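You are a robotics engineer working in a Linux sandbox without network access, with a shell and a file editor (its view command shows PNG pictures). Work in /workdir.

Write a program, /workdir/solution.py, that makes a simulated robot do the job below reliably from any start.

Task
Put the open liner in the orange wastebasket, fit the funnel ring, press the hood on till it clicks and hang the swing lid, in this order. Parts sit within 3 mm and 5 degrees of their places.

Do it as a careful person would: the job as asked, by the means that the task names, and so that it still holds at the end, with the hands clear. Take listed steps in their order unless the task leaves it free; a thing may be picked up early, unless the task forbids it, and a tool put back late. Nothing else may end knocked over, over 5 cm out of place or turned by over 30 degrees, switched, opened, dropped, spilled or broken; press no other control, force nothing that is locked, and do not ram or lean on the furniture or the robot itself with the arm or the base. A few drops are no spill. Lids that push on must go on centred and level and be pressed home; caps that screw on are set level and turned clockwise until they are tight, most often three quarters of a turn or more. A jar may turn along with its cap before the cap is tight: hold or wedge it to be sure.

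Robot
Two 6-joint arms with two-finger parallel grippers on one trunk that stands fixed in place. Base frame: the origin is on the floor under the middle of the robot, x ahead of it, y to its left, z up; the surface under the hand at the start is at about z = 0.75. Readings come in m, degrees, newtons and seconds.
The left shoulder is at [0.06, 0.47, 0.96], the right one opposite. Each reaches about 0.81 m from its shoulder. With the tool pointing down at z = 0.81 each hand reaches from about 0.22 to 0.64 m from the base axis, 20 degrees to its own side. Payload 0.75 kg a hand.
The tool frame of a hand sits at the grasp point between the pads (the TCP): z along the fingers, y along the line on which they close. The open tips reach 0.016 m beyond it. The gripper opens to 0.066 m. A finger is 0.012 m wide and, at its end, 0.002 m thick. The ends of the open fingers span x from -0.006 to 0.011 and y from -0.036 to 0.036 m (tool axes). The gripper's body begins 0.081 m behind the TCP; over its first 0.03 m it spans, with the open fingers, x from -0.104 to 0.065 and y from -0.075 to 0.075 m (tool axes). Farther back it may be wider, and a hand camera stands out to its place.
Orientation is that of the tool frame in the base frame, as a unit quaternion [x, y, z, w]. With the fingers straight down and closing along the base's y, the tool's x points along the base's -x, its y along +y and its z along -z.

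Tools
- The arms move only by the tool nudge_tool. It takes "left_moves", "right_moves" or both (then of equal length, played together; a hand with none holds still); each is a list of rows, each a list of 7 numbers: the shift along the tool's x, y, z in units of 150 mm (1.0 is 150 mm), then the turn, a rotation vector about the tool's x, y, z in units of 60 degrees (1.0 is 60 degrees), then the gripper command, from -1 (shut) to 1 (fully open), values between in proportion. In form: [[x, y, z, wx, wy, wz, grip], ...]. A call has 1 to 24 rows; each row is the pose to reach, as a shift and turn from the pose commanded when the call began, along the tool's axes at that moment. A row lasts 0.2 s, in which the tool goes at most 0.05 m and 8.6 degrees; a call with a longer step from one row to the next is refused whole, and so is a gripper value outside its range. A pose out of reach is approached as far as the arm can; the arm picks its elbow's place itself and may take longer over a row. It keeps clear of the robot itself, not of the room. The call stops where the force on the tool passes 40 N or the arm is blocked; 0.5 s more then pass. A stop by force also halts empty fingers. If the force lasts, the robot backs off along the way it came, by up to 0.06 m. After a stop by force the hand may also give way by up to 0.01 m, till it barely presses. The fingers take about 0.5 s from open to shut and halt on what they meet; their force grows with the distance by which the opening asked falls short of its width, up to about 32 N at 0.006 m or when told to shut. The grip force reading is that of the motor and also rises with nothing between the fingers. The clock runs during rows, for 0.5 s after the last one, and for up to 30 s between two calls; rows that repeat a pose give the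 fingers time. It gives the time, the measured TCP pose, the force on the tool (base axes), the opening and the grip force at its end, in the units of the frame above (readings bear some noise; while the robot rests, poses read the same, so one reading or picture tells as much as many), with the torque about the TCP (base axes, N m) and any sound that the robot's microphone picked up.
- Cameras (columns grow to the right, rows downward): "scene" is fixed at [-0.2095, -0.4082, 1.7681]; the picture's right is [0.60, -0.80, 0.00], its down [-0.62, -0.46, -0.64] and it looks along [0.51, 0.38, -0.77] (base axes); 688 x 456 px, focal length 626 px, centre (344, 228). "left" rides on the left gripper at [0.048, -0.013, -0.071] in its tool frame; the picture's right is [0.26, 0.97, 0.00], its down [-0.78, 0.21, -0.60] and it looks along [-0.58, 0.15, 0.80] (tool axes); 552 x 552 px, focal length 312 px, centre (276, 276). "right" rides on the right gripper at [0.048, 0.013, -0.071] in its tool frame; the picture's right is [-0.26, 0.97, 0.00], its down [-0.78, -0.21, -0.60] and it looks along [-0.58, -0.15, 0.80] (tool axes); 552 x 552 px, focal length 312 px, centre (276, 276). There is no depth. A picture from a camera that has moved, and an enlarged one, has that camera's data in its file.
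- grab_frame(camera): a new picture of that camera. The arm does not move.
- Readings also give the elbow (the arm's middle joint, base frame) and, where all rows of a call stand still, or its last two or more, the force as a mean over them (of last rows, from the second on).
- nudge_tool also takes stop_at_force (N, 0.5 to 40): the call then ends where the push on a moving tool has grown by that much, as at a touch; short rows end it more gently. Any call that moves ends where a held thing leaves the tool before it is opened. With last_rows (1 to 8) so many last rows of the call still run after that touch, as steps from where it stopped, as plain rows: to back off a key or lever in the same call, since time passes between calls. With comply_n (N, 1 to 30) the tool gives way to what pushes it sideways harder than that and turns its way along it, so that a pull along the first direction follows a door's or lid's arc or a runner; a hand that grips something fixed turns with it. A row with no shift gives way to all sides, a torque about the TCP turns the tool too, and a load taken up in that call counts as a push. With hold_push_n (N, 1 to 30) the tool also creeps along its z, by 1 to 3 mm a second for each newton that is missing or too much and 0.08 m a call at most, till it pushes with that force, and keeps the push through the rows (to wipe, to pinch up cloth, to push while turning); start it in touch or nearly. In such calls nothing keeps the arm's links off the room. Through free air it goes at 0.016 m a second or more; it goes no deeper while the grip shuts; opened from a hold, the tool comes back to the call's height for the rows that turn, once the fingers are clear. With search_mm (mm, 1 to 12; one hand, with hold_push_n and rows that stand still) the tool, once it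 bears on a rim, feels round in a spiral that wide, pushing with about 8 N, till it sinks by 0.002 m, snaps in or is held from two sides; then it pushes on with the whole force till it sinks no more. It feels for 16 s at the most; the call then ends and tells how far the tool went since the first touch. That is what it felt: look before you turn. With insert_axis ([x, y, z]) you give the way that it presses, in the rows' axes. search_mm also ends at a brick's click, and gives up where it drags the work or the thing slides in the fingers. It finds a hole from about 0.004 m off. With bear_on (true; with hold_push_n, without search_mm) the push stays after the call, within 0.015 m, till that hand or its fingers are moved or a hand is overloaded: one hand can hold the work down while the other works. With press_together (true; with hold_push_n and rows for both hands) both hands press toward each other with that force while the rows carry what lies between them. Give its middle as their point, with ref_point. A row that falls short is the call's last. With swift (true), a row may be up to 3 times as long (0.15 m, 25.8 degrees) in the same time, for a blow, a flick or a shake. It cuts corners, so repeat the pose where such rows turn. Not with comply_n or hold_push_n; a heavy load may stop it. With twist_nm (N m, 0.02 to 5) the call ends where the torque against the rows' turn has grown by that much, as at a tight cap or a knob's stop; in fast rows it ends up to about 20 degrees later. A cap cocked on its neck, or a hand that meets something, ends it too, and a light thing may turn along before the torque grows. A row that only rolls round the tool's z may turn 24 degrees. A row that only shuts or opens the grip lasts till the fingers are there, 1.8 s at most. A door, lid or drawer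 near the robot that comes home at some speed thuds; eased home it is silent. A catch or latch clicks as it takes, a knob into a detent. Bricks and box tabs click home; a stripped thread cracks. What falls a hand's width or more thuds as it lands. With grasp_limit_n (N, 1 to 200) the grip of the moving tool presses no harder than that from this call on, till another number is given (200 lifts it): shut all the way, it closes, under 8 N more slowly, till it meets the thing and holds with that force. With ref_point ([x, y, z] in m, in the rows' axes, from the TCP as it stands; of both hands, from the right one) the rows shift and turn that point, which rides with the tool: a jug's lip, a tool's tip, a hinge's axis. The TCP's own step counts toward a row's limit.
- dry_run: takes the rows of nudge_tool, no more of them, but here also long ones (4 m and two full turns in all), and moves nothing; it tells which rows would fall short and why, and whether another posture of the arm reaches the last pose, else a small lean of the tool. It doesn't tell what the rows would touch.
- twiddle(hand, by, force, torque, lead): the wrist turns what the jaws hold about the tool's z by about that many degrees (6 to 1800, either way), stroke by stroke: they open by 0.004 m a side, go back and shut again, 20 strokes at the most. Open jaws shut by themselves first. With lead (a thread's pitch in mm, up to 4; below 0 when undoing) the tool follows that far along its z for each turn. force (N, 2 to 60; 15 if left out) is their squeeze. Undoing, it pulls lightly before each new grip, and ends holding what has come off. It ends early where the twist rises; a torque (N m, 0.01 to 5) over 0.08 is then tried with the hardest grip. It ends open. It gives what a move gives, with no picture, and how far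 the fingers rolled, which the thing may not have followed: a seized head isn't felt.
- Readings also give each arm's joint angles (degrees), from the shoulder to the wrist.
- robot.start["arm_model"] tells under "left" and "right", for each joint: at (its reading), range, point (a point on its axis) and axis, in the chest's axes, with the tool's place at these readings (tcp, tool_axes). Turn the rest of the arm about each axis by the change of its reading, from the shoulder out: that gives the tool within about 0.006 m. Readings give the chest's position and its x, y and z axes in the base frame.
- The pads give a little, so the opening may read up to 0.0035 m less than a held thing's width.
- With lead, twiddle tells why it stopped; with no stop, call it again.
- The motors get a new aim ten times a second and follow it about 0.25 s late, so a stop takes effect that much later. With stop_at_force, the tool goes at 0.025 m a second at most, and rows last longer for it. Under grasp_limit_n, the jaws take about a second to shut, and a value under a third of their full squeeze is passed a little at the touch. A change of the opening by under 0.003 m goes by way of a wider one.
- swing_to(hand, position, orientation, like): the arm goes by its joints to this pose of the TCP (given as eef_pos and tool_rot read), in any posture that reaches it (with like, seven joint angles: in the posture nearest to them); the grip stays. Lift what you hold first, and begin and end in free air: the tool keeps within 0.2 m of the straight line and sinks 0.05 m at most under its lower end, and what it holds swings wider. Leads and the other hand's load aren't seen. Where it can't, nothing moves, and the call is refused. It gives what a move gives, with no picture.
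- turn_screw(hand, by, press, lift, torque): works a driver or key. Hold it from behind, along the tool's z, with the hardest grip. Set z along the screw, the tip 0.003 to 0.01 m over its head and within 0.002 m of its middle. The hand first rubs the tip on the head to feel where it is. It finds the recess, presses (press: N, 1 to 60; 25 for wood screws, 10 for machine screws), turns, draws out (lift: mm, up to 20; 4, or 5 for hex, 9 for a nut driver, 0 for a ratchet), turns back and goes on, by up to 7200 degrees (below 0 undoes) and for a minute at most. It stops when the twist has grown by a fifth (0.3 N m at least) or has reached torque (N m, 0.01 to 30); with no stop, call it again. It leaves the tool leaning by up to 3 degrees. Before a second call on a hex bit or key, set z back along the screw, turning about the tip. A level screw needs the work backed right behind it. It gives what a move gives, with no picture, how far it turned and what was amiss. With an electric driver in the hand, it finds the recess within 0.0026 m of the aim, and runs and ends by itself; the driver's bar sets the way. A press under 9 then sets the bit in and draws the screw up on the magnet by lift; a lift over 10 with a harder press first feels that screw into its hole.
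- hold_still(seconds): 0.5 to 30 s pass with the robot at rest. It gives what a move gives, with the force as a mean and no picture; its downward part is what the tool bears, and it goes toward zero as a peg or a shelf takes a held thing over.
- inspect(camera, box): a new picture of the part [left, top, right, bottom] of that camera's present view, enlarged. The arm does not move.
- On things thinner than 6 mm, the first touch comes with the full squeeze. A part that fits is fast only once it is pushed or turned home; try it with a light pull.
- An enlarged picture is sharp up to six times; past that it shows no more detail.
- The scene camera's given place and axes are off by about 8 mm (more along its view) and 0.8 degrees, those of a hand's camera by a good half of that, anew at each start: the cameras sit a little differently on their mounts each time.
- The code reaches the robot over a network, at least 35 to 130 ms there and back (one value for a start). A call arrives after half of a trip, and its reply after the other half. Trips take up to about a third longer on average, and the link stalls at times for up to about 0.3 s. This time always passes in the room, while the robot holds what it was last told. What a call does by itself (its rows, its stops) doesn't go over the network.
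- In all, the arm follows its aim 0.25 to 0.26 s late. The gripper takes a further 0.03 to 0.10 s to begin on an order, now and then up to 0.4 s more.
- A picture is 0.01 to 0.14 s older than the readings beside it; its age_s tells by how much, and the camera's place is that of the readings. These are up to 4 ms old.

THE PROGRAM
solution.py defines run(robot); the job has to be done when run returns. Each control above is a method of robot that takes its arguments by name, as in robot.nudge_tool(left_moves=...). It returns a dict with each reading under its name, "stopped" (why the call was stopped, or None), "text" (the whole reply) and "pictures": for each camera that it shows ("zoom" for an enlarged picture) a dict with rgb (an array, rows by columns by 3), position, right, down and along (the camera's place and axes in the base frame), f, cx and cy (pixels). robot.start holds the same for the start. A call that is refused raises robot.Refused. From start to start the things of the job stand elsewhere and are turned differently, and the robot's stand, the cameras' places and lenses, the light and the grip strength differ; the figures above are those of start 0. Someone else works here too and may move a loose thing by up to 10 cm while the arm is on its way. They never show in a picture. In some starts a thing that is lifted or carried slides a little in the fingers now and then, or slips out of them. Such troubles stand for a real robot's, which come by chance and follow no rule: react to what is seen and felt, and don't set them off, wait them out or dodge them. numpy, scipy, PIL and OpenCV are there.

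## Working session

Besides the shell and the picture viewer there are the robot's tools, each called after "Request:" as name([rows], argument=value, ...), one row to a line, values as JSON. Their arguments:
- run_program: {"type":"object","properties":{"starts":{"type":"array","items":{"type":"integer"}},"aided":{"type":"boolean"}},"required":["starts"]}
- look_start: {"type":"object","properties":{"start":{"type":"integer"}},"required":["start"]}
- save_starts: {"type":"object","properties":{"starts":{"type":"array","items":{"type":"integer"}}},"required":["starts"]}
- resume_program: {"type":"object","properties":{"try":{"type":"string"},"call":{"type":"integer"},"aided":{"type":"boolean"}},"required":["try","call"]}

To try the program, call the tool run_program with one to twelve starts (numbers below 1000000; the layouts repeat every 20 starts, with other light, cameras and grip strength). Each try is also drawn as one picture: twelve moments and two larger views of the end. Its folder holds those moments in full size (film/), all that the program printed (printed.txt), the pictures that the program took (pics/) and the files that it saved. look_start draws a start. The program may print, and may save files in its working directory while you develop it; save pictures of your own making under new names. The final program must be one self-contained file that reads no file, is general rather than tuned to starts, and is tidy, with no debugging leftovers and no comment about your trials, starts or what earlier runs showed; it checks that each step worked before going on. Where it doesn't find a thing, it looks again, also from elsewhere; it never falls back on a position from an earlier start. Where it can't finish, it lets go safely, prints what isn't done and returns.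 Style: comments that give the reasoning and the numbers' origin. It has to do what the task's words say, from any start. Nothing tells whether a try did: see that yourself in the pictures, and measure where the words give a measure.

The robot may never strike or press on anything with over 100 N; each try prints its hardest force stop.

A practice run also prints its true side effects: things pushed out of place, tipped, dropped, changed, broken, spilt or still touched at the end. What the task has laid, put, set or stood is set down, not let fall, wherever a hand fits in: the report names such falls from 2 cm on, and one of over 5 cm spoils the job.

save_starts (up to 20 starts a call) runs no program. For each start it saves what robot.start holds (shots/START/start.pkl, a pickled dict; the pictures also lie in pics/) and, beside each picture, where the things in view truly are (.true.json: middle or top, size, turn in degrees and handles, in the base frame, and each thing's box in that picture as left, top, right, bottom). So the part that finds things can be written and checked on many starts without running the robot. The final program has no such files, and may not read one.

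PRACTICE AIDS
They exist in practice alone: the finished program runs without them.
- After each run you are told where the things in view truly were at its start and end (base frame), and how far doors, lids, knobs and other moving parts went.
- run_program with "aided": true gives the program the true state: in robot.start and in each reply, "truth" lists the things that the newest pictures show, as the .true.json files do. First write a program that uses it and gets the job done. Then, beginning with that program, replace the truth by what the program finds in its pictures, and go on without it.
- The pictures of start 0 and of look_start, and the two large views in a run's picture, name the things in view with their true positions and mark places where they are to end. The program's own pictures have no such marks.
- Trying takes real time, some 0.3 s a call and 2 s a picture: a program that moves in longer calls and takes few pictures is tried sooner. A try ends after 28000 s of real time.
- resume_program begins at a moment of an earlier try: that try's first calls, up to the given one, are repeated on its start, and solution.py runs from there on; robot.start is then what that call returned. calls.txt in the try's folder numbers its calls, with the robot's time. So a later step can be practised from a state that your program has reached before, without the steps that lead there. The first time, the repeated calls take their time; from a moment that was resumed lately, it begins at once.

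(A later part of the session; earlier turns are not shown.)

```bash
cd /workdir; ls; wc -l src/*; cat mk.sh; cat src/a_geometry.py
```

```text
__pycache__
dev
mk.sh
mont.py
pics
runs
shots
solution.py
src
src_old2
src_old3
start0
v
  238 src/a_geometry.py
  334 src/b_vision.py
  208 src/c_arm.py
  155 src/d_rig.py
  254 src/e_plan.py
  574 src/f_job.py
 1763 total
#!/bin/bash
# no argument: final file; "dev": with diagnostics; other: experiment
cd /workdir
if [ -z "$1" ]; then cat src/[a-z]_*.py | grep -v '#D$' > solution.py
else cat src/[a-z]_*.py dev/exp_base.py dev/$1.py > solution.py; fi
python3 -m py_compile solution.py
import collections
import copy
import itertools

import cv2
import numpy as np
from scipy.spatial.transform import Rotation

MM = 0.001
DEG = np.pi / 180
TABLE = 0.75  # height of the work surface, from the robot's description
HANDS = ("left", "right")


# ---------------------------------------------------------------- rigid motions

def pose(position=(0, 0, 0), turn=(0, 0, 0)):
    """4 x 4 pose from a position and a rotation vector."""
    result = np.eye(4)
    result[:3, :3] = Rotation.from_rotvec(turn).as_matrix()
    result[:3, 3] = position
    return result


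def shift(x=0.0, y=0.0, z=0.0):
    return pose((x, y, z))


def spin(x=0.0, y=0.0, z=0.0):
    return pose(turn=(x, y, z))


def inverse(frame):
    result = np.eye(4)
    result[:3, :3] = frame[:3, :3].T
    result[:3, 3] = -frame[:3, :3].T @ frame[:3, 3]
    return result


def apply(frame, points):
    return np.asarray(points) @ frame[:3, :3].T + frame[:3, 3]


def offset(frame, other):
    """Shift and rotation vector that lead from frame to other, in the frame's axes."""
    step = inverse(frame) @ other
    return np.r_[step[:3, 3], Rotation.from_matrix(step[:3, :3]).as_rotvec()]


def moved(frame, step):
    """The reverse of offset."""
    return frame @ pose(step[:3], step[3:])


def from_axes(x, y, z, position):
    """Pose from axes that are rounded, hence not quite square to each other."""
    return pose(position, Rotation.from_matrix(np.c_[x, y, z]).as_rotvec())


def heading(frame):
    return np.arctan2(frame[1, 0], frame[0, 0])


def same_way(frame, like):
    """The pose, or its half turn (after which all parts look the same), whichever is nearer to like."""
    return frame if frame[:3, 0] @ like[:3, 0] > 0 else frame @ spin(z=np.pi)


def about(point, turn):
    """A turn by a rotation vector about a point."""
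    return pose(point, turn) @ shift(*-np.asarray(point))


def unit(vectors):
    return vectors / np.maximum(np.linalg.norm(vectors, axis=-1, keepdims=True), 1e-12)


def dot(a, b):
    return (a * b).sum(-1)


# ---------------------------------------------------------------- shapes

def outline(half_x, half_y, z, radius=0):
    """Level rectangle, with rounded corners if a radius is given."""
    points = []
    for k, (sx, sy) in enumerate(((1, 1), (-1, 1), (-1, -1), (1, -1))):
        for angle in np.linspace(k, k + 1, 5 if radius else 1) * np.pi / 2:
            points.append((sx * (half_x - radius) + radius * np.cos(angle),
                           sy * (half_y - radius) + radius * np.sin(angle), z))
    return points


def skin(*loops):
    """Triangles that join each closed loop to the next."""
    return [triangle for a, b in zip(loops, loops[1:]) for i in range(len(a))
            for triangle in ((a[i - 1], a[i], b[i]), (a[i - 1], b[i], b[i - 1]))]


def cap(loop):
    return [(loop[0], a, b) for a, b in zip(loop[1:], loop[2:])]


def slab(x0, x1, top, bottom):
    """Prism along x; top and bottom give the y >= 0 half of its symmetric section."""
    top, bottom = ([(-y, z) for y, z in half[::-1] if y > 0] + half for half in (top, bottom))
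    ends = [[(x, y, z) for y, z in top + bottom[::-1]] for x in (x0, x1)]
    return skin(*ends) + [triangle for e in ends for i in range(len(top) - 1)
                          for triangle in cap([e[i], e[i + 1], e[-2 - i], e[-1 - i]])]


def rod(x0, x1, z, radius):
    ends = [[(x, radius * np.cos(a), z + radius * np.sin(a))
             for a in np.arange(14) * np.pi / 7] for x in (x0, x1)]
    return skin(*ends) + cap(ends[1])


def behind(triangles, eye, points):
    """Which points have a triangle between them and the eye."""
    rays, corners = points - eye, triangles - eye
    sides = np.cross(corners, np.roll(corners, -1, 1))
    volume = dot(sides[:, 0], corners[:, 2])
    a, b, c = (rays @ (sides[:, k] * np.sign(volume)[:, None]).T for k in range(3))
    # A point's own faces must not count, so the last 0.4 mm of the ray are left out.
    reach = 1 - 0.4 * MM / np.linalg.norm(rays, axis=1, keepdims=True)
    return ((a > 0) & (b > 0) & (c > 0) & (np.abs(volume) < (a + b + c) * reach)).any(1)


class Shape:
    """A part's surface and points every 3 mm along its edges.

    The origin is the middle of the part's foot, x runs along its long side. `painted` are the
    faces that show the part's colour from above; `slack` is how far the real part may differ.
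    The arguments are in mm.
    """

    def __init__(self, name, colour, triangles, painted=None, slack=0.6):
        self.name, self.colour, self.slack = name, colour, slack * MM
        self.triangles, self.painted = np.array(triangles) * MM, np.array(painted or triangles) * MM
        self.size = np.abs(self.triangles).max((0, 1))
        wings = {}
        for triangle in self.triangles.round(7):
            for k in range(3):
                ends = tuple(sorted(map(tuple, (triangle[k - 2], triangle[k - 1]))))
                wings.setdefault(ends, []).append(triangle[k])
        samples = []
        for (a, b), tips in wings.items():
            a, span = np.array(a), np.subtract(b, a)
            along, tips = unit(span), np.array([tips[0], tips[-1]]) - a
            faces = unit(tips - np.outer(tips @ along, along))
            count = int(np.linalg.norm(span) / (3 * MM) + 0.5)
            if faces[0] @ faces[1] > -0.995:
                samples += [(a + span * (i + 0.5) / count, along, *faces) for i in range(count)]
        self.points, self.along, self.face_a, self.face_b = np.array(samples).transpose(1, 0, 2)
        # The facets of something rounded show as an edge only on the contour.
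        self.sharp = dot(self.face_a, self.face_b) > -0.75
        self.tints = np.full(len(self.points), colour, object)

    def joined(self, other, frame, edges=True):
        """The basket's shape with a part fixed on top, whose colour is then the one to look for.

        The basket hides what is under 0.13 m. A ring's edges are dropped once it is covered,
        since the hood may have pushed it.
        """
        both = copy.copy(self)
        both.colour, both.painted = other.colour, apply(frame, other.painted)
        both.painted = both.painted[both.painted[:, :, 2].min(1) > 0.13]
        both.triangles = np.concatenate([self.triangles, apply(frame, other.triangles)])
        both.size = np.abs(both.triangles).max((0, 1))
        added = {"points": apply(frame, other.points), "sharp": other.sharp, "tints": other.tints,
                 **{name: getattr(other, name) @ frame[:3, :3].T for name in ("along", "face_a", "face_b")}}
        old, new = self.tints != "white", (added["points"][:, 2] > 0.125) & edges
        for name, values in added.items():
            setattr(both, name, np.concatenate([getattr(self, name)[old], values[new]]))
        return both

    def visible(self, eye):
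        """Indices of the edge points seen from eye, and which of them lie on a contour."""
        across = np.cross(self.along, self.points - eye)
        contour = dot(across, self.face_a) * dot(across, self.face_b) > 0
        index = np.flatnonzero(contour | self.sharp)
        index = index[~behind(self.triangles, eye, self.points[index])]
        return index, contour[index]


def make_shapes():
    """The five parts. The sizes (mm) were measured by fitting these forms to enlarged pictures."""
    foot, floor = outline(67.6, 54.6, 0, 8), outline(65, 52.5, 4, 5)
    rim = [outline(73.85 + out, 61.35 + out, 148.7 + up, 7.4 + out)
           for out, up in 1.5 * np.array([(np.cos(a), np.sin(a)) for a in np.linspace(0, np.pi, 6)])]
    basket = cap(foot) + cap(floor) + skin(foot, *rim, floor)
    heel = [outline(60.5 - inset, 46.8 - inset, z, 3.5 - inset) for inset, z in ((2.5, 0), (0.7, 0.7), (0, 2.5))]
    mouth = outline(60.8, 47.5, 132, 3.5)
    liner = cap(heel[0]) + skin(*heel, mouth)
    section = [outline(*corner) for corner in (
        (75, 62.5, 25), (66.2, 53.7, 25), (66.2, 53.7, 22.5), (67.3, 54.8, 22.49),
        (44.5, 32.3, 0.8), (46.4, 34.4, 0), (69.3, 56.8, 22.5), (75, 62.5, 22.5))]
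    ring, flange = skin(*section, section[0]), skin(*section[:2])
    section = [outline(*corner) for corner in (
        (79.2, 66.7, 0), (79.1, 66.6, 18), (59.2, 49.5, 18), (59.2, 49.5, 15.5),
        (76.5, 64, 15.5), (76.5, 64, 0))]
    gable = [(3.1, 46.3), (3.11, 51), (7.8, 56.8), (55.5, 18.01)]
    hood = skin(*section, section[0])
    lid = (slab(-58.2, 58.2, [(0, 30.8), (46, 2.6)], [(0, 27), (44.8, 0)])
           + slab(-21.6, 21.6, [(2.7, 44.2)], [(2.7, 29)]))
    for side in (1, -1):
        hood += slab(side * 59.3, side * 64.2, gable, [(y, 18) for y, _ in gable])
        lid += rod(side * 58.2, side * 68, 28.9, 2.4)
    return (Shape("wastebasket", "orange", basket), Shape("liner", "black", liner, liner + cap(mouth), slack=1.6),
            Shape("funnel ring", "white", ring, flange), Shape("hood", "slate", hood),
            Shape("swing lid", "orange", lid))


BASKET, LINER, RING, HOOD, LID = make_shapes()

TIP = shift(3 * MM, 0, 16 * MM)  # middle of the fingers' end in the tool frame
# Points on the gripper's hull: the body as the robot's description gives it, fingers, camera and wrist.
HULL = np.array([(x, y, z) for x in (-0.104, -0.02, 0.065) for y in (-0.075, 0, 0.075) for z in (-0.081, -0.111)]
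                + [(x, y, -0.036) for x in (-0.023, 0.021) for y in (-0.045, 0.045)]
                + [(0.06, 0, -0.06), (0, 0, -0.16), (0, 0, -0.21)])
# A finger's outline as its own camera sees it, in the tool frame with y counted from the
# pad: the back, the end and the front edge. Triangulated from pictures at several openings.
FINGER_EDGES = np.array([[(15.4, 16.4, -18), (9.1, 2.1, 14)],
                         [(7.6, 0.4, 16), (-0.9, 0.4, 16)],
                         [(-3.1, 0.7, 11), (-15.6, 4.1, -25)]]) * MM


def gripper_surface(opening):
    """Triangles that wrap the fingers and the hand a little generously, in the tool frame."""
    def section(x0, x1, y0, y1, z):
        return [(x0, y0, z), (x1, y0, z), (x1, y1, z), (x0, y1, z)]

    finger = [section(-3.5, 10, -0.7, 3, 17.3), section(-15.5, 17, 0, 18.5, -18),
              section(-23, 21, 0, 32, -36), section(-34, 21, 0, 42, -72)]
    finger = np.array(skin(*finger) + cap(finger[0])) + (0, opening / 2 / MM, 0)
    body = [section(-34, 21, -75, 75, -72), section(-45, 30, -75, 75, -115),
            section(-30, 30, -30, 30, -116), section(-30, 30, -30, 30, -220)]
    return np.concatenate([finger, finger * (1, -1, 1), skin(*body) + cap(body[0])]) * MM
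```

```bash
cd /workdir; cat src/b_vision.py
```

```text
# ---------------------------------------------------------------- pictures

def sample(image, pixels):
    """Bilinear lookup; pixels has the shape (rows, columns, 2)."""
    return cv2.remap(image, pixels.astype(np.float32), None, cv2.INTER_LINEAR,
                     borderMode=cv2.BORDER_REPLICATE)


def soft_step(value, low, high):
    """-1 up to low, +1 from high on."""
    return np.clip(2 * (value - low) / (high - low) - 1, -1, 1)


class Body:
    """Something whose pose is estimated: a camera, or a part with its shape.

    `doubt` holds the standard deviations of the pose along and about its own axes.
    """

    def __init__(self, frame, doubt, shape=None):
        self.pose, self.doubt, self.shape = frame, np.array(doubt, float), shape


STANDING = (0.05, 0.05, 0.2 * MM, 0.1 * DEG, 0.1 * DEG, 0.5)  # free only on its support
FIXED = (0.01 * MM,) * 3 + (0.01 * DEG,) * 3
WIDE_SEARCH = (30, 18, 11, 7, 5, 3, 2.5)


class Picture:
    """A picture, its camera, and the grippers (triangles in the camera's frame) that hide things."""

    def __init__(self, data, camera, screens=()):
        self.rgb, self.camera, self.screens = data["rgb"], camera, list(screens)
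        self.focal = data["f"]
        self.centre = np.array([data["cx"], data["cy"]]) - 0.5  # pixel centres are whole numbers
        self.limit = np.array(self.rgb.shape[1::-1])
        # The root evens out the noise and lifts edges in the dark parts.
        root = cv2.GaussianBlur(np.sqrt(self.rgb.astype(np.float32) / 255 + 0.01), (0, 0), 0.9)
        self.slope = [cv2.Sobel(root, cv2.CV_32F, *order) / 8 for order in ((1, 0), (0, 1))]
        self.noise = float(np.median(np.linalg.norm(self.slope[0], axis=2)))
        self.colours = {}

    def pixels(self, points):
        """Points of the camera's frame in the picture."""
        return self.centre + self.focal * points[..., :2] / np.maximum(points[..., 2:], 1 * MM)

    def paint(self, triangles, scale=1.0, corner=(0, 0), size=None):
        """Mask of triangles (camera frame), scaled and cut out from corner on."""
        size = np.ceil(self.limit * scale).astype(int) if size is None else size
        mask = np.zeros(size[::-1], np.uint8)
        corners = (self.pixels(triangles) + 0.5) * scale - 0.5 - corner
        for triangle in np.round(np.clip(corners, -1e5, 1e5) * 8).astype(np.int32):
            cv2.fillConvexPoly(mask, triangle, 1, shift=3)
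        return mask

    def colour(self, name):
        """Map from -1 to 1 of how much a pixel looks like the named colour."""
        if not self.colours:
            rgb = cv2.GaussianBlur(self.rgb.astype(np.float32), (0, 0), 1.2) + 4
            # The light's cast and strength come from the grey table: it fills most of the
            # picture's dull (chroma under 0.3) and not dark pixels.
            light = rgb.mean(2)
            dull = (np.ptp(rgb, axis=2) < 0.3 * rgb.max(2)) & (light > 0.6 * np.percentile(light, 85))
            rgb /= np.median(rgb[dull], 0) if dull.any() else light.mean()
            red, green, blue = rgb.transpose(2, 0, 1)
            light = rgb.mean(2)
            around = cv2.medianBlur(np.uint8(np.clip(light * 120, 0, 255)), 41) / np.float32(120)
            self.colours = {
                "orange": np.minimum(soft_step(np.log(red / green), 0.12, 0.4), soft_step(red, 0.2, 0.4)),
                "black": -soft_step(red, 0.45, 0.8),
                "slate": np.minimum(soft_step(np.log(blue / red), 0.03, 0.2), -soft_step(blue, 1.0, 1.3)),
                "white": np.minimum(soft_step(light / np.maximum(around, 0.85), 1.0, 1.2),
                                    -soft_step(np.abs(np.log(red / blue)), 0.2, 0.4))}
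        return self.colours[name]

    def scale(self, body):
        """Pixels for a metre at the body."""
        return self.focal / np.linalg.norm(apply(body.pose, (0, 0, 0.8 * body.shape.size[2])) - self.camera.pose[:3, 3])

    def grain(self, body):
        """The unit in which the body's edges are judged: a pixel, or more if it is close or enlarged."""
        return max(1.0, body.shape.slack * self.scale(body) / 1.3)

    def uncertainty(self, body):
        """By how many pixels the doubts about body and camera may put an edge off."""
        spreads = np.array([body.doubt[0], body.doubt[3:].max() * body.shape.size.max() / 2, self.camera.doubt[0]])
        return np.linalg.norm([*spreads * self.scale(body), self.camera.doubt[3] * self.focal])

    def edges(self, body, others, reach, vote=False):
        """Looks for the body's edges within reach pixels of where its pose puts them.

        Returns the edge points that should show (body frame), the edges' normals in the
        picture, the pixels found, their weights (0: none found) and the contour flags.
        """
        shape, view = body.shape, inverse(self.camera.pose) @ body.pose
        index, contour = shape.visible(inverse(view)[:3, 3])
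        points = apply(view, shape.points[index])
        pixels = self.pixels(points)
        along, inward = (unit(self.pixels(apply(view, shape.points[index] + 0.1 * MM * way[index])) - pixels)
                         for way in (shape.along, shape.face_a + shape.face_b))
        normal = along[:, ::-1] * (-1, 1)
        normal *= np.where(dot(normal, inward) > 0, -1, 1)[:, None]
        shown = (points[:, 2] > 0.02) & ((pixels > 3) & (pixels < self.limit - 4)).all(1)
        # An edge that only just peeps out from behind something would be taken for that thing's edge.
        beside = points + 3 * shape.slack * np.c_[normal, np.zeros(len(normal))]
        for screen in self.screens + [apply(inverse(self.camera.pose) @ other.pose, other.shape.triangles)
                                      for other in others if other is not body]:
            for spots in (points, beside):
                shown[shown] = ~behind(screen, np.zeros(3), spots[shown])
        index, contour, pixels, along, normal = (values[shown] for values in (index, contour, pixels, along, normal))
        if not len(index):
            return np.zeros((0, 3)), pixels, pixels, np.zeros(0), contour
        steps = np.arange(-reach, reach + 0.25, 0.5)
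        line = pixels[:, None] + normal[:, None] * steps[:, None]
        # Three parallel lines are averaged, against the grain.
        slope = np.stack([sum(sample(s, line + k * along[:, None]) for k in (-2, 0, 2)) / 3
                          for s in self.slope], -1)
        strength, stray = (np.linalg.norm(dot(slope, way[:, None, None]), axis=2) for way in (normal, along))
        middle = strength[:, 1:-1]
        peak = ((middle > strength[:, :-2]) & (middle >= strength[:, 2:])
                & (middle > 2.5 * stray[:, 1:-1]) & (middle > 0.002 + 1.5 * self.noise))
        merit = peak * np.minimum(middle / 0.03, 1)  # an edge counts fully from a slope of 0.03 a pixel on
        # On a contour, an edge at which the part's colour ends counts thrice as much as a shadow's or a glint's.
        for tint in set(shape.tints[index]):
            mine = contour & (shape.tints[index] == tint)
            drop = sum(np.sign(k) * sample(self.colour(tint), line[:, 1:-1] - k * normal[:, None]) for k in (-4, -2, 2, 4))
            merit[mine] *= np.clip(drop[mine] / 3, 0, 1) * 0.67 + 0.33
        # Rims have edges side by side, and the nearest one is often the wrong one. So a wide search
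        # first lets all points vote for a common shift, and then takes the edges nearest to that.
        expected, spread = np.zeros((len(index), 1)), reach
        if vote:
            shifts = np.array(list(itertools.product(np.linspace(-0.8, 0.8, 21) * reach, repeat=2)))
            shifts = shifts[np.linalg.norm(shifts, axis=1) < 0.81 * reach]
            nearness = np.exp(-(np.subtract.outer(steps[1:-1], steps) / (0.15 * reach)) ** 2)
            ballots = (merit[:, :, None] * nearness[None]).max(1) * np.where(contour, 1, 0.5)[:, None]
            votes = np.take_along_axis(ballots, np.round(2 * (normal @ shifts.T + reach)).astype(int), 1).sum(0)
            expected = normal @ shifts[np.argmax(votes * (1 - 0.1 * dot(shifts, shifts) / reach ** 2))][:, None]
            spread = reach / 2
        merit = merit * np.exp(-2 * ((steps[1:-1] - expected) / spread) ** 2)
        best, rows = merit.argmax(1) + 1, np.arange(len(index))
        a, b, c = (strength[rows, best + k] for k in (-1, 0, 1))
        distance = steps[best] + np.clip(0.25 * (a - c) / np.minimum(a - 2 * b + c, -1e-9), -0.5, 0.5)
        weight = (merit.max(1) > 0) * np.minimum(b / 0.03, 1)
        return shape.points[index], normal, pixels + normal * distance[:, None], weight, contour

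    def support(self, body, others=()):
        """Share of the body's contour that an edge confirms, and how many points show."""
        points, normal, found, weight, contour = self.edges(body, others, 3 * self.grain(body))
        miss = dot(self.pixels(apply(inverse(self.camera.pose) @ body.pose, points)) - found, normal)
        hits = (weight > 0) & (np.abs(miss) < 1.3 * self.grain(body))
        return (hits[contour].mean() if contour.any() else 0.0), int(contour.sum())


def fit(pictures, parts, reaches=WIDE_SEARCH):
    """Moves cameras and parts, each as its doubt allows, till the parts' edges meet the pictures'.

    Gauss-Newton on the distances across the edges, with Cauchy weights against clutter.
    Each entry of reaches is one new search for the edges, that many grains wide if the doubts
    call for as much.
    """
    bodies = list({id(b): b for b in [p.camera for p in pictures] + list(parts)}.values())
    slot = {id(body): slice(6 * k, 6 * k + 6) for k, body in enumerate(bodies)}
    priors = [body.pose for body in bodies]
    stiffness = np.concatenate([body.doubt for body in bodies]) ** -2.0
    for reach in reaches:
        matches = []
        for picture, part in itertools.product(pictures, parts):
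            grain = picture.grain(part)
            width = min(reach * grain, max(3 * grain, 2.5 * picture.uncertainty(part)))
            matches.append((picture, part, grain, width, picture.edges(part, parts, width, vote=width > 5 * grain)))
        for _ in range(3):
            hessian = np.diag(stiffness)
            gradient = stiffness * np.concatenate([offset(a, b.pose) for a, b in zip(priors, bodies)])
            for picture, part, grain, width, (points, normal, found, weight, contour) in matches:
                view = inverse(picture.camera.pose) @ part.pose
                seen = apply(view, points)
                miss = dot(picture.pixels(seen) - found, normal)
                pull = np.c_[normal, -dot(normal, seen[:, :2]) / seen[:, 2]] * picture.focal / seen[:, 2:]
                own = pull @ view[:3, :3]
                jacobian = np.zeros((len(points), len(gradient)))
                jacobian[:, slot[id(picture.camera)]] = -np.c_[pull, np.cross(seen, pull)]
                jacobian[:, slot[id(part)]] = np.c_[own, np.cross(points, own)]
                # Neighbouring points err alike, so each counts as a reading good to 2 grains only.
                trust = weight * np.where(contour, 1, 0.5) / (1 + (4 * miss / width) ** 2) / (2 * grain) ** 2
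                hessian += jacobian.T @ (jacobian * trust[:, None])
                gradient += jacobian.T @ (miss * trust)
            step = -np.linalg.solve(hessian, gradient)
            for body in bodies:
                body.pose = moved(body.pose, step[slot[id(body)]])


def agreement(pictures, body, others):
    """Share of the body's contour, over all pictures, that an edge confirms."""
    shares, counts = np.array([picture.support(body, others) for picture in pictures]).T
    return shares @ counts / max(counts.sum(), 1)


def guesses(picture, shape, rests, region, count=4):
    """The poses on the table at which the shape's colour and outline suit the picture best.

    A mask of the shape, ringed by a band that should have another colour, is slid over
    the colour map at a third of the size. Perspective changes the mask, so it is drawn
    anew for each 7 cm cell of the region ((x0, x1), (y0, y1)) and each 15 degrees.
    """
    scale, margin, cell = 1 / 3, 150, 0.07
    colour = cv2.resize(picture.colour(shape.colour), None, fx=scale, fy=scale, interpolation=cv2.INTER_AREA)
    for screen in picture.screens:
        colour[picture.paint(screen, scale, size=np.array(colour.shape[::-1])) > 0] = 0
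    colour = np.pad(colour, margin)
    to_camera, found = inverse(picture.camera.pose), []
    axes = [np.linspace(low + cell / 2, high - cell / 2, max(1, round((high - low) / cell)))
            for low, high in region]
    for (x, y), rest in itertools.product(itertools.product(*axes), rests):
        top = apply(shift(x, y, TABLE) @ rest, shape.painted.reshape(-1, 3))
        middle = apply(to_camera, np.array([x, y, top[:, 2].mean()]))
        spot = picture.pixels(middle)
        if middle[2] < 0.1 or (spot < 0).any() or (spot > picture.limit).any():
            continue
        slide = int(0.7 * cell * picture.focal * scale / middle[2]) + 1
        for yaw in np.arange(0, 180 if rest[2, 2] ** 2 > 0.99 else 360, 15) * DEG:
            view = to_camera @ shift(x, y, TABLE) @ spin(z=yaw) @ rest
            pixels = picture.pixels(apply(view, shape.triangles.reshape(-1, 3))) * scale
            corner = np.floor(pixels.min(0)).astype(int) - 5
            size = np.ceil(pixels.max(0)).astype(int) + 5 - corner
            low, high = corner + margin - slide, corner + margin + size + slide
            if (low < 0).any() or (high > colour.shape[::-1]).any():
                continue
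            window = colour[low[1]:high[1], low[0]:high[0]]
            if (window > 0).mean() < 0.03:
                break
            mask = picture.paint(apply(view, shape.painted), scale, corner, size)
            band = cv2.dilate(mask, np.ones((7, 7), np.uint8)) - mask
            score = cv2.matchTemplate(window, np.float32(mask / mask.sum() - band / band.sum()), cv2.TM_CCORR)
            _, best, _, at = cv2.minMaxLoc(score)
            ray = picture.camera.pose[:3, :3] @ np.r_[
                (spot + (np.array(at) - slide) / scale - picture.centre) / picture.focal, 1]
            eye = picture.camera.pose[:3, 3]
            place = eye + ray * (top[:, 2].mean() - eye[2]) / min(ray[2], -0.05)
            found.append((best / 2, shift(place[0], place[1], TABLE) @ spin(z=yaw) @ rest))
    chosen = []
    for score, frame in sorted(found, key=lambda entry: -entry[0]):
        if score > 0.2 and len(chosen) < count and all(
                np.linalg.norm(frame[:3, 3] - other[:3, 3]) > 0.03 or abs(frame[:3, 0] @ other[:3, 0]) < 0.85
                or frame[:3, 2] @ other[:3, 2] < 0.85 for other in chosen):
            chosen.append(frame)
    return chosen


def colour_match(picture, part):
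    """How well the part's colour fills its painted faces and ends at their border (up to 1)."""
    mask = picture.paint(apply(inverse(picture.camera.pose) @ part.pose, part.shape.painted))
    band = cv2.dilate(mask, np.ones((13, 13), np.uint8)) - mask
    for screen in picture.screens:
        free = 1 - picture.paint(screen)
        mask, band = mask * free, band * free
    if not mask.any() or not band.any():
        return 0.0
    colour = picture.colour(part.shape.colour)
    return float(colour[mask > 0].mean() - colour[band > 0].mean()) / 2


def colour_share(picture, part, others):
    """The share of points on the part's painted faces that have its colour, of those that show."""
    to_camera = inverse(picture.camera.pose)
    weights = np.array([mix for mix in itertools.product(range(1, 7), repeat=3) if sum(mix) == 8]) / 8
    points = apply(to_camera @ part.pose, weights @ part.shape.painted).reshape(-1, 3)
    points = points[((picture.pixels(points) > 0) & (picture.pixels(points) < picture.limit)).all(1)]
    for screen in picture.screens + [apply(to_camera @ body.pose, body.shape.triangles) for body in (part, *others)]:
        points = points[~behind(screen, np.zeros(3), points)]
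    if not len(points):
        return 0.0
    return (sample(picture.colour(part.shape.colour), picture.pixels(points)[None]) > -0.4).mean()


def recognise(picture, shape, region, expected=(), rests=(np.eye(4),)):
    """The best fit of a shape that lies on the table within the region, or None.

    A thing of like colour, such as the flat spare bag, fits a piece of the contour only, or
    only if the camera is turned by more than the arm can err. The picture's camera is left at
    the pose that goes with the fit.
    """
    camera, best = picture.camera.pose, (0, None, picture.camera.pose)
    for guess in [*expected, *guesses(picture, shape, rests, region)]:
        picture.camera.pose, part = camera, Body(guess, STANDING, shape)
        fit([picture], [part])
        (support, count), colour = picture.support(part), colour_match(picture, part)
        whole = shape.visible((inverse(part.pose) @ picture.camera.pose)[:3, 3])[1].sum()
        turn = np.linalg.norm(offset(camera, picture.camera.pose)[3:])
        if support > 0.68 and support * count > whole / 2 and colour > 0.35 and turn < 7.5 * DEG:
            best = max(best, (support + colour / 4, part, picture.camera.pose), key=lambda entry: entry[0])
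    picture.camera.pose = best[2]
    return best[1]


def camera_mount(hand, data):
    """Pose in the tool frame of a hand's camera, corrected by where its open fingers show.

    The camera sits some mm off its given place; the fingers are the reference that counts.
    data is a picture with fully open fingers; the nominal place is from the robot's description.
    """
    side = 1 if hand == "left" else -1
    nominal = from_axes((side * 0.2566, 0.9665, 0), (-0.7756, side * 0.206, -0.5968),
                        (-0.5768, side * 0.1529, 0.8025), (0.048, -side * 0.0125, -0.0715))
    picture = Picture(data, None)
    light = cv2.GaussianBlur(np.sqrt(picture.rgb.max(2).astype(np.float32) / 255), (0, 0), 1)
    points, along = [], []
    for finger, ((a, b), count) in itertools.product((1, -1), zip(FINGER_EDGES, (24, 8, 24))):
        points += list((np.linspace(a, b, count) + (0, 0.033, 0)) * (1, finger, 1))
        along += [(b - a) * (finger, 1, finger) / 100] * count
    points, along = np.array(points), np.array(along)

    def project(error, points=points):
        return picture.pixels(apply(inverse(shift(*error[:3]) @ nominal @ spin(*error[3:])), points))

    error = np.zeros(6)
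    outward = unit(project(error, points + along) - project(error))[:, ::-1] * (-1, 1)
    grid = np.array(list(itertools.product(range(-12, 13), range(-10, 11), range(-12, 13, 2)))) * MM
    pixels = project(error, points - grid[:, None])
    contrast = sample(light, pixels + 3 * outward) - sample(light, pixels - 3 * outward)
    error[:3] = grid[np.clip(contrast, -0.15, 0.15).mean(1).argmax()]
    stiffness = np.array((10 * MM,) * 3 + (0.7 * DEG,) * 3) ** -2.0
    for reach in (5, 3, 3):
        steps = np.arange(-reach, reach + 0.1, 0.25)
        line = project(error)[:, None] + outward[:, None] * steps[:, None]
        rise = sample(light, line + 0.75 * outward[:, None]) - sample(light, line - 0.75 * outward[:, None])
        miss = steps[rise.argmax(1)]
        trust = (rise.max(1) > 0.04) / (1 + (3 * miss / reach) ** 2)
        jacobian = np.array([dot(project(error + 1e-5 * e) - project(error), outward) / 1e-5 for e in np.eye(6)])
        error += np.linalg.solve(jacobian * trust @ jacobian.T + np.diag(stiffness),
                                 jacobian @ (trust * miss) - stiffness * error)
    confirmed = (rise.max(1) > 0.04) & (np.abs(miss) < 1.1)
    return shift(*error[:3]) @ nominal @ spin(*error[3:]), confirmed.reshape(2, -1).mean(1).min()
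```

```bash
cd /workdir; cat src/c_arm.py src/d_rig.py
```

```text
# ---------------------------------------------------------------- arms

class Linkage:
    """Kinematics of one arm, sized from robot.start["arm_model"].

    The six angles turn about z, y, y, z, y, z of an arm that points straight up at zero.
    """

    def __init__(self, start, hand):
        model = start["arm_model"][hand]
        chest = from_axes(*start["chest axes"], start["chest position"])
        joints = [0, 1, 3, 4, 5, 6]  # the model's third joint is a dummy without travel
        _, shoulder, elbow, _, wrist, _ = np.array(model["point"])[joints]
        self.base = chest @ shift(*shoulder)
        self.upper, self.fore, self.palm = np.linalg.norm(
            np.diff([shoulder, elbow, wrist, model["tcp"]], axis=0), axis=1)
        # The upper arm is cranked forward; the left arm counts its three rolls the other way.
        self.crank = np.arccos(unit(elbow - shoulder)[2]) - model["at"][1] * DEG
        mirror = np.sign(model["axis"][0][2])
        self.limits = np.sort(np.array(model["range"])[joints].T * (mirror, 1, 1, mirror, 1, mirror), 0) * DEG

    def frames(self, angles):
        """Frames after each of the six joints; the last one is the tool's."""
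        a = angles
        steps = (spin(z=a[0]), spin(y=a[1]),
                 pose(self.upper * np.array([np.sin(self.crank), 0, np.cos(self.crank)]), (0, a[2], 0)),
                 spin(z=a[3]), pose((0, 0, self.fore), (0, a[4], 0)), pose((0, 0, self.palm), (0, 0, a[5])))
        return list(itertools.accumulate(steps, np.matmul, initial=self.base))[1:]

    def tool(self, angles):
        return self.frames(angles)[-1]

    def levers(self, angles):
        """The lever that a downward force at the tool has on each joint."""
        frames = self.frames(angles)
        return np.array([frame[:3, axis] @ np.cross((frames[5] - frame)[:3, 3], (0, 0, -1))
                         for frame, axis in zip(frames, (2, 1, 1, 2, 1, 2))])

    def angles(self, tool):
        """Joint angles with the elbow up and the wrist bent down, or None out of reach."""
        tool = inverse(self.base) @ tool
        x, y, z = tool[:3, 3] - self.palm * tool[:3, 2]
        bend = (x * x + y * y + z * z - self.upper ** 2 - self.fore ** 2) / (2 * self.upper * self.fore)
        if abs(bend) > 1.01:
            return None
        bend = np.arccos(np.clip(bend, -1, 1))
        waist = np.arctan2(y, x)
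        lean = np.arctan2(np.hypot(x, y), z) - np.arctan2(self.fore * np.sin(bend), self.upper + self.fore * np.cos(bend))
        wrist = (spin(y=-lean - bend) @ spin(z=-waist) @ tool)[:3, :3]
        return np.array([waist, lean - self.crank, bend + self.crank, np.arctan2(wrist[1, 2], wrist[0, 2]),
                         np.arccos(np.clip(wrist[2, 2], -1, 1)), np.arctan2(wrist[2, 1], -wrist[2, 0])])

    def solve(self, tool):
        """As angles, but None also near a joint's limit, the stretched arm or the robot's body."""
        angles = self.angles(tool)
        if angles is None or angles[2] < self.crank + 12 * DEG or angles[4] < 15 * DEG:
            return None
        # The robot keeps its hands off its platform and its arms' feet; dry runs showed by how much.
        x, y, z = apply(tool, HULL).T
        if (((x < 0.195) & (z < 0.835)) | ((np.hypot(x - self.base[0, 3], y - self.base[1, 3]) < 0.11) & (z < 1))).any():
            return None
        return angles if ((angles > self.limits[0] + 7 * DEG) & (angles < self.limits[1] - 7 * DEG)).all() else None


class Trouble(Exception):
    """A step did not work out; the text says how."""


# The joints are soft and have friction. Measured: each gives by SAG for a metre of lever, and
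# slides only while its command leads by LEAD, plus LEAD_BY_LEVER for a metre of lever.
SAG = np.array([0, 2.05, 1.43, 1.6, 1.6, 0]) * DEG
LEAD = np.array([0.28, 0, 0.2, 0.2, 0.18, 0.35]) * DEG
LEAD_BY_LEVER = np.array([0, 1.45, 1.1, 0, 0, 0]) * DEG
FULL_OPENING = 0.066
DOWN = spin(y=np.pi)  # fingers down, closing along y
PARKING = (0.24, 0.45, 1.14)  # high, and ahead of the shoulder (left hand; mirrored for the right)


class Hand:
    """One arm. All poses here are true ones: the readings are corrected by `error`."""

    def __init__(self, rig, name):
        self.rig, self.name = rig, name
        self.side = 1 if name == "left" else -1
        self.linkage = Linkage(rig.reading, name)
        self.error = np.zeros(6)  # true minus read joint angles, learnt from the pictures
        self.aim = self.read()  # joint angles last asked for
        self.bias, self.drag = np.zeros(6), np.zeros(6)  # sag and friction beyond the model, here and now
        self.opening = FULL_OPENING  # opening last commanded
        self.mount, self.mount_quality = camera_mount(name, rig.reading["pictures"][name])

    def as_read(self):
        reading = self.rig.reading
        return pose(reading[self.name + "_eef_pos"], Rotation.from_quat(reading[self.name + "_tool_rot"]).as_rotvec())

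    def read(self):
        return self.linkage.angles(self.as_read())

    def tool(self):
        return self.linkage.tool(self.read() + self.error)

    def width(self):
        return self.rig.reading[self.name + "_gripper_width"]

    def looking(self, eye, target, up):
        """Tool pose that puts the camera at eye, with the target 18 degrees above the picture's
        middle, where the fingers do not hide it."""
        along = unit(np.subtract(target, eye))
        right = unit(np.cross(along, up))
        return from_axes(right, np.cross(along, right), along, eye) @ spin(x=-18 * DEG) @ inverse(self.mount)

    def angles_for(self, tool):
        angles = self.linkage.angles(tool)
        if angles is None:
            raise Trouble(f"a pose is out of the {self.name} hand's reach")
        return angles - self.error

    def sag(self, angles):
        return SAG * self.linkage.levers(angles)

    def rows(self, path):
        """Rows for nudge_tool that lead through these joint angles, with the sag made good."""
        origin, *tools = (self.linkage.tool(angles - self.sag(angles)) for angles in (self.aim, *path))
        return [[*map(float, offset(origin, tool) / np.repeat([0.15, 60 * DEG], 3)),
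                 2 * float(self.opening) / FULL_OPENING - 1] for tool in tools]

    def play(self, path, **options):
        for k in range(0, len(path), 24):
            self.rig.send({self: path[k:k + 24]}, **options)

    def timed(self, corners, pace):
        """Joint angles for each 0.2 s along the corners, at pace times 0.15 m and 35 degrees a second."""
        path = np.concatenate([corners[:1]] + [np.linspace(a, b, 9)[1:] for a, b in zip(corners, corners[1:])])
        tools = [self.linkage.tool(angles) for angles in path]
        steps = np.array([offset(a, b) for a, b in zip(tools, tools[1:])]).reshape(-1, 2, 3)
        clock = np.r_[0, np.cumsum((np.linalg.norm(steps, axis=2) / (0.03, 7 * DEG)).max(1) / pace + 1e-6)]
        ticks = np.linspace(0, clock[-1], int(clock[-1]) + 2)[1:]
        return np.array([np.interp(ticks, clock, joint) for joint in path.T]).T

    def move(self, waypoints, pace=1.0):
        self.play(self.timed([self.aim, *waypoints], pace))

    def go(self, tool, pace=1.0):
        self.move([self.angles_for(tool)], pace)

    def glide(self, tool, pace=0.5):
        """As go, but in a straight line."""
        start = self.tool()
        self.move([self.angles_for(moved(start, offset(start, tool) * share))
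                   for share in (0.25, 0.5, 0.75, 1)], pace)

    def drawn_back(self, tool):
        """The waypoint above and behind a pose by which the hand comes and goes, if it is in reach."""
        ways = [self.linkage.solve(shift(z=up) @ tool @ shift(z=-0.05)) for up in (0.07, 0.04, 0.01)]
        return [angles - self.error for angles in ways if angles is not None][:1]

    def park(self):
        parking = self.angles_for(shift(*np.multiply(PARKING, (1, self.side, 1))) @ DOWN)
        if np.abs(parking - self.aim)[:5].max() > 3 * DEG:
            low = self.tool()[2, 3] < 1.08
            self.move(self.drawn_back(self.tool()) * int(low) + [np.r_[parking[:5], self.aim[5]]])
        # Rows count from the robot's last command, which a stop leaves unknown. Free air tells it.
        if np.abs(self.aim - self.read()).max() > 1.5 * DEG:
            print("  resync", (self.aim - self.read()) / DEG)  #D
            self.aim = self.read()
        self.bias, self.drag = np.zeros(6), np.zeros(6)

    def visit(self, tool):
        """Goes to a pose by way of the parking place, where the wide hand has room to roll."""
        self.park()
        goal = self.angles_for(tool)
        self.move([np.r_[self.aim[:5], goal[5]]], 1.2)
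        self.move(self.drawn_back(tool) + [goal])

    def grip(self, opening, **options):
        self.opening = opening
        self.play([self.aim] * 4, **options)

    def step(self, goal, pace, free):
        """A precise move to joint angles, good to about 1 mm. The command leads each joint by what
        its friction takes, and lets off at the end, or the joint would creep on.

        What a move through free air misses by goes half into the next one's lead.
        """
        here = self.read()
        course = np.sign(goal - here) * (np.abs(goal - here) > 0.08 * DEG)
        lead = self.bias + course * (LEAD + LEAD_BY_LEVER * np.abs(self.linkage.levers(goal)) + self.drag)
        path = [here, *self.timed([here, goal], pace), goal, goal, goal]
        self.play([angles + lead for angles in path] + [goal + self.bias])
        if free:
            miss = np.clip(goal - self.read(), -0.6 * DEG, 0.6 * DEG) * (np.abs(goal - here) > 0.25 * DEG) / 4
            self.bias, self.drag = self.bias + miss, self.drag + course * miss

    def follow(self, tool, pace=0.1, free=False):
        """Goes precisely along a straight line, in steps of 25 mm at most."""
        start = self.tool()
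        way = offset(start, tool)
        for share in np.linspace(0, 1, int(np.linalg.norm(way[:3]) / 0.025) + 2)[1:]:
            self.step(self.angles_for(moved(start, way * share)), pace, free)

    def land(self, tool, pace=0.2):
        """As follow, through free air, with up to three more steps to get within 0.8 mm sideways."""
        for _ in range(4):
            self.follow(tool, pace, free=True)
            if np.linalg.norm((self.tool() - tool)[:3, 3] * (1, 1, 0.5)) < 0.8 * MM:
                break


# ---------------------------------------------------------------- seeing with the hands

WORK_AREA = ((0.14, 0.7), (-0.77, 0.63))
# Camera places and the points looked at (left hand; mirrored for the right) for searching the
# table: high, and on the robot's side of the clutter at the back.
LOOKOUTS = [((0.25, 0.42, 1.24), (0.38, 0.4, 0.76)), ((0.25, 0.22, 1.24), (0.4, 0.16, 0.78)),
            ((0.32, 0.1, 1.2), (0.44, -0.02, 0.83)), ((0.38, 0.3, 1.24), (0.5, 0.25, 0.78)),
            ((0.18, 0.3, 1.2), (0.26, 0.2, 0.78)), ((0.36, 0.55, 1.22), (0.45, 0.58, 0.76))]
UNCALIBRATED = (0.01,) * 3 + (3 * DEG,) * 3
CALIBRATED = (4 * MM,) * 3 + (1.2 * DEG,) * 3


class Rig:
    """The robot, its hands and what is known about the parts' places."""

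    def __init__(self, robot):
        self.robot, self.reading = robot, robot.start
        self.hands = [Hand(self, name) for name in HANDS]
        self.left, self.right = self.hands
        self.spots = []  # x, y and yaw of each place where a part has stood
        self.spot_of = {}  # part's name -> index of its present spot
        self.snapped = False  # whether the microphone has heard something snap home
        self.sightings = []  # (hand, read joint angles, index of the spot, part in the tool frame)

    def other(self, hand):
        return self.right if hand is self.left else self.left

    def place(self, shape):
        x, y, yaw = self.spots[self.spot_of[shape.name]]
        return shift(x, y, TABLE) @ spin(z=yaw)

    def new_spot(self, shape, frame):
        """Notes that a part has come to stand elsewhere."""
        self.spot_of[shape.name] = len(self.spots)
        self.spots.append(np.r_[frame[:2, 3], heading(frame)])

    def send(self, paths, **options):
        """Moves one hand or both; paths gives the joint angles for each of their rows."""
        try:
            self.reading = self.robot.nudge_tool(
                **{hand.name + "_moves": hand.rows(path) for hand, path in paths.items()}, **options)
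        except self.robot.Refused as refusal:
            raise Trouble(f"a move was refused ({refusal})") from None
        self.snapped |= "snap" in str(self.reading.get("heard"))
        short = any(np.abs(path[-1] - hand.read()).max() > 8 * DEG for hand, path in paths.items())
        for hand, path in paths.items():
            # After a stop, or a row that fell short, the robot's command is where the tool is.
            hand.aim = hand.read() + hand.sag(hand.read()) if self.reading["stopped"] or short else np.array(path[-1])
        if self.reading["stopped"] or short:
            raise Trouble(f"a move ended early ({self.reading['stopped'] or 'out of reach'})")

    def rest(self, seconds=0.5):
        self.reading = self.robot.hold_still(seconds=seconds)

    def picture(self, hand, around=None, radius=0.125):
        """A new picture of the hand's camera, enlarged to a ball around a point if one is given."""
        camera = hand.tool() @ hand.mount
        if around is None:
            data = self.robot.grab_frame(camera=hand.name)["pictures"][hand.name]
            if hand.mount_quality < 0.9 and hand.width() > FULL_OPENING - 0.6 * MM:
                hand.mount, hand.mount_quality = max(
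                    (hand.mount, hand.mount_quality), camera_mount(hand.name, data), key=lambda m: m[1])
                camera = hand.tool() @ hand.mount
        else:
            lens = self.robot.start["pictures"][hand.name]
            size = len(lens["rgb"])
            x, y, z = apply(inverse(camera), around)
            half = int(np.clip(1.1 * lens["f"] * radius / z, 70, size / 2))
            u, v = np.clip(np.array([x, y]) * lens["f"] / z + size / 2, half, size - half).astype(int).tolist()
            data = self.robot.inspect(camera=hand.name, box=[u - half, v - half, u + half, v + half])["pictures"]["zoom"]
        known = sum(sighting[0] is hand for sighting in self.sightings) > 2
        return Picture(data, Body(camera, CALIBRATED if known else UNCALIBRATED),
                       [apply(inverse(camera) @ h.tool(), gripper_surface(h.width())) for h in self.hands])

    def calibrate(self):
        """Fits the joints' errors and the spots to the sightings so far.

        Constant joint offsets explain the readings' error to about 1 mm and 0.3 degrees.
        """
        spread = np.tile([0.4, 0.8, 0.8, 2.5, 2.5, 2.5], 2) * DEG

        def misfit(values):
            errors, spots = values[:12].reshape(2, 6), values[12:].reshape(-1, 3)
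            return np.concatenate([values[:12] / spread] + [
                offset(shift(*spots[number, :2], TABLE) @ spin(z=spots[number, 2]),
                       hand.linkage.tool(angles + errors[self.hands.index(hand)]) @ seen)
                / np.repeat([1.5 * MM, 0.6 * DEG], 3) for hand, angles, number, seen in self.sightings])

        values = np.concatenate([hand.error for hand in self.hands] + self.spots)
        for _ in range(2):
            miss = misfit(values)
            weight = (1 + (miss / 2) ** 2) ** -0.25
            jacobian = np.array([misfit(values + 1e-6 * e) - miss for e in np.eye(len(values))]).T / 1e-6
            values = values - np.linalg.lstsq(jacobian * weight[:, None], miss * weight, rcond=1e-9)[0]
        self.left.error, self.right.error = values[:12].reshape(2, 6)
        self.spots = list(values[12:].reshape(-1, 3))

    def record(self, hand, picture, part):
        """Learns from a part that stands upright on the table; returns its pose as this hand sees it."""
        name, seen = part.shape.name, part.pose
        if name in self.spot_of:
            seen = same_way(seen, self.place(part.shape))
            step = offset(self.place(part.shape), seen)
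        if (name not in self.spot_of or np.hypot(*step[:2]) > 3 * picture.camera.doubt[0]
                or abs(step[5]) > 3 * picture.camera.doubt[5]):
            self.new_spot(part.shape, seen)
        in_tool = hand.mount @ inverse(picture.camera.pose) @ seen
        self.sightings.append((hand, hand.read(), self.spot_of[name], in_tool))
        self.calibrate()
        picture.camera.pose = hand.tool() @ hand.mount
        print("  seen", hand.name, name, self.spot_of[name], fmt(offset(self.place(part.shape), hand.tool() @ in_tool)))  #D
        return hand.tool() @ in_tool

    def search(self, hand, shapes, looks=1):
        """Looks from one lookout after the other, at least `looks`, till all shapes are found.

        Returns those that were not.
        """
        missing = list(shapes)
        self.other(hand).park()
        hand.park()
        for number, lookout in enumerate(LOOKOUTS):
            if not missing and number >= looks:
                break
            hand.opening = FULL_OPENING
            hand.go(hand.looking(*np.multiply(lookout, (1, hand.side, 1)), up=(-1, 0, 0)))
            picture = self.picture(hand)
            for shape in shapes:
                part = recognise(picture, shape, WORK_AREA, [self.place(shape)] if shape.name in self.spot_of else [])
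                if part:
                    self.record(hand, picture, part)
                    missing = [other for other in missing if other is not shape]
        hand.park()
        return missing

    def relocate(self, hand, shape, picture):
        """Fits a part that should stand near its last place to the picture, and learns from that.

        Returns its pose as this hand sees it; the picture's camera is left to go with that pose.
        """
        last, camera, fits = self.place(shape), picture.camera.pose, []
        for x, y in ((0, 0), (1, 0), (-1, 0), (0, 1), (0, -1)):
            picture.camera.pose, part = camera, Body(last @ shift(0.01 * x, 0.01 * y), STANDING, shape)
            fit([picture], [part])
            support, count = picture.support(part)
            print("  relocate %.2f/%d" % (support, count), fmt(offset(last, part.pose)))  #D
            fits.append((support * (count > 60), part, picture.camera.pose))
            if max(entry[0] for entry in fits) > (0.85 if len(fits) < 3 else 0.75):
                break
        support, part, picture.camera.pose = max(fits, key=lambda entry: entry[0])
        if support < 0.57 or np.abs(offset(last, part.pose)[:2]).max() > 0.025:
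            raise Trouble(f"the {shape.name} is not where it was")
        return same_way(self.record(hand, picture, part), last)
```

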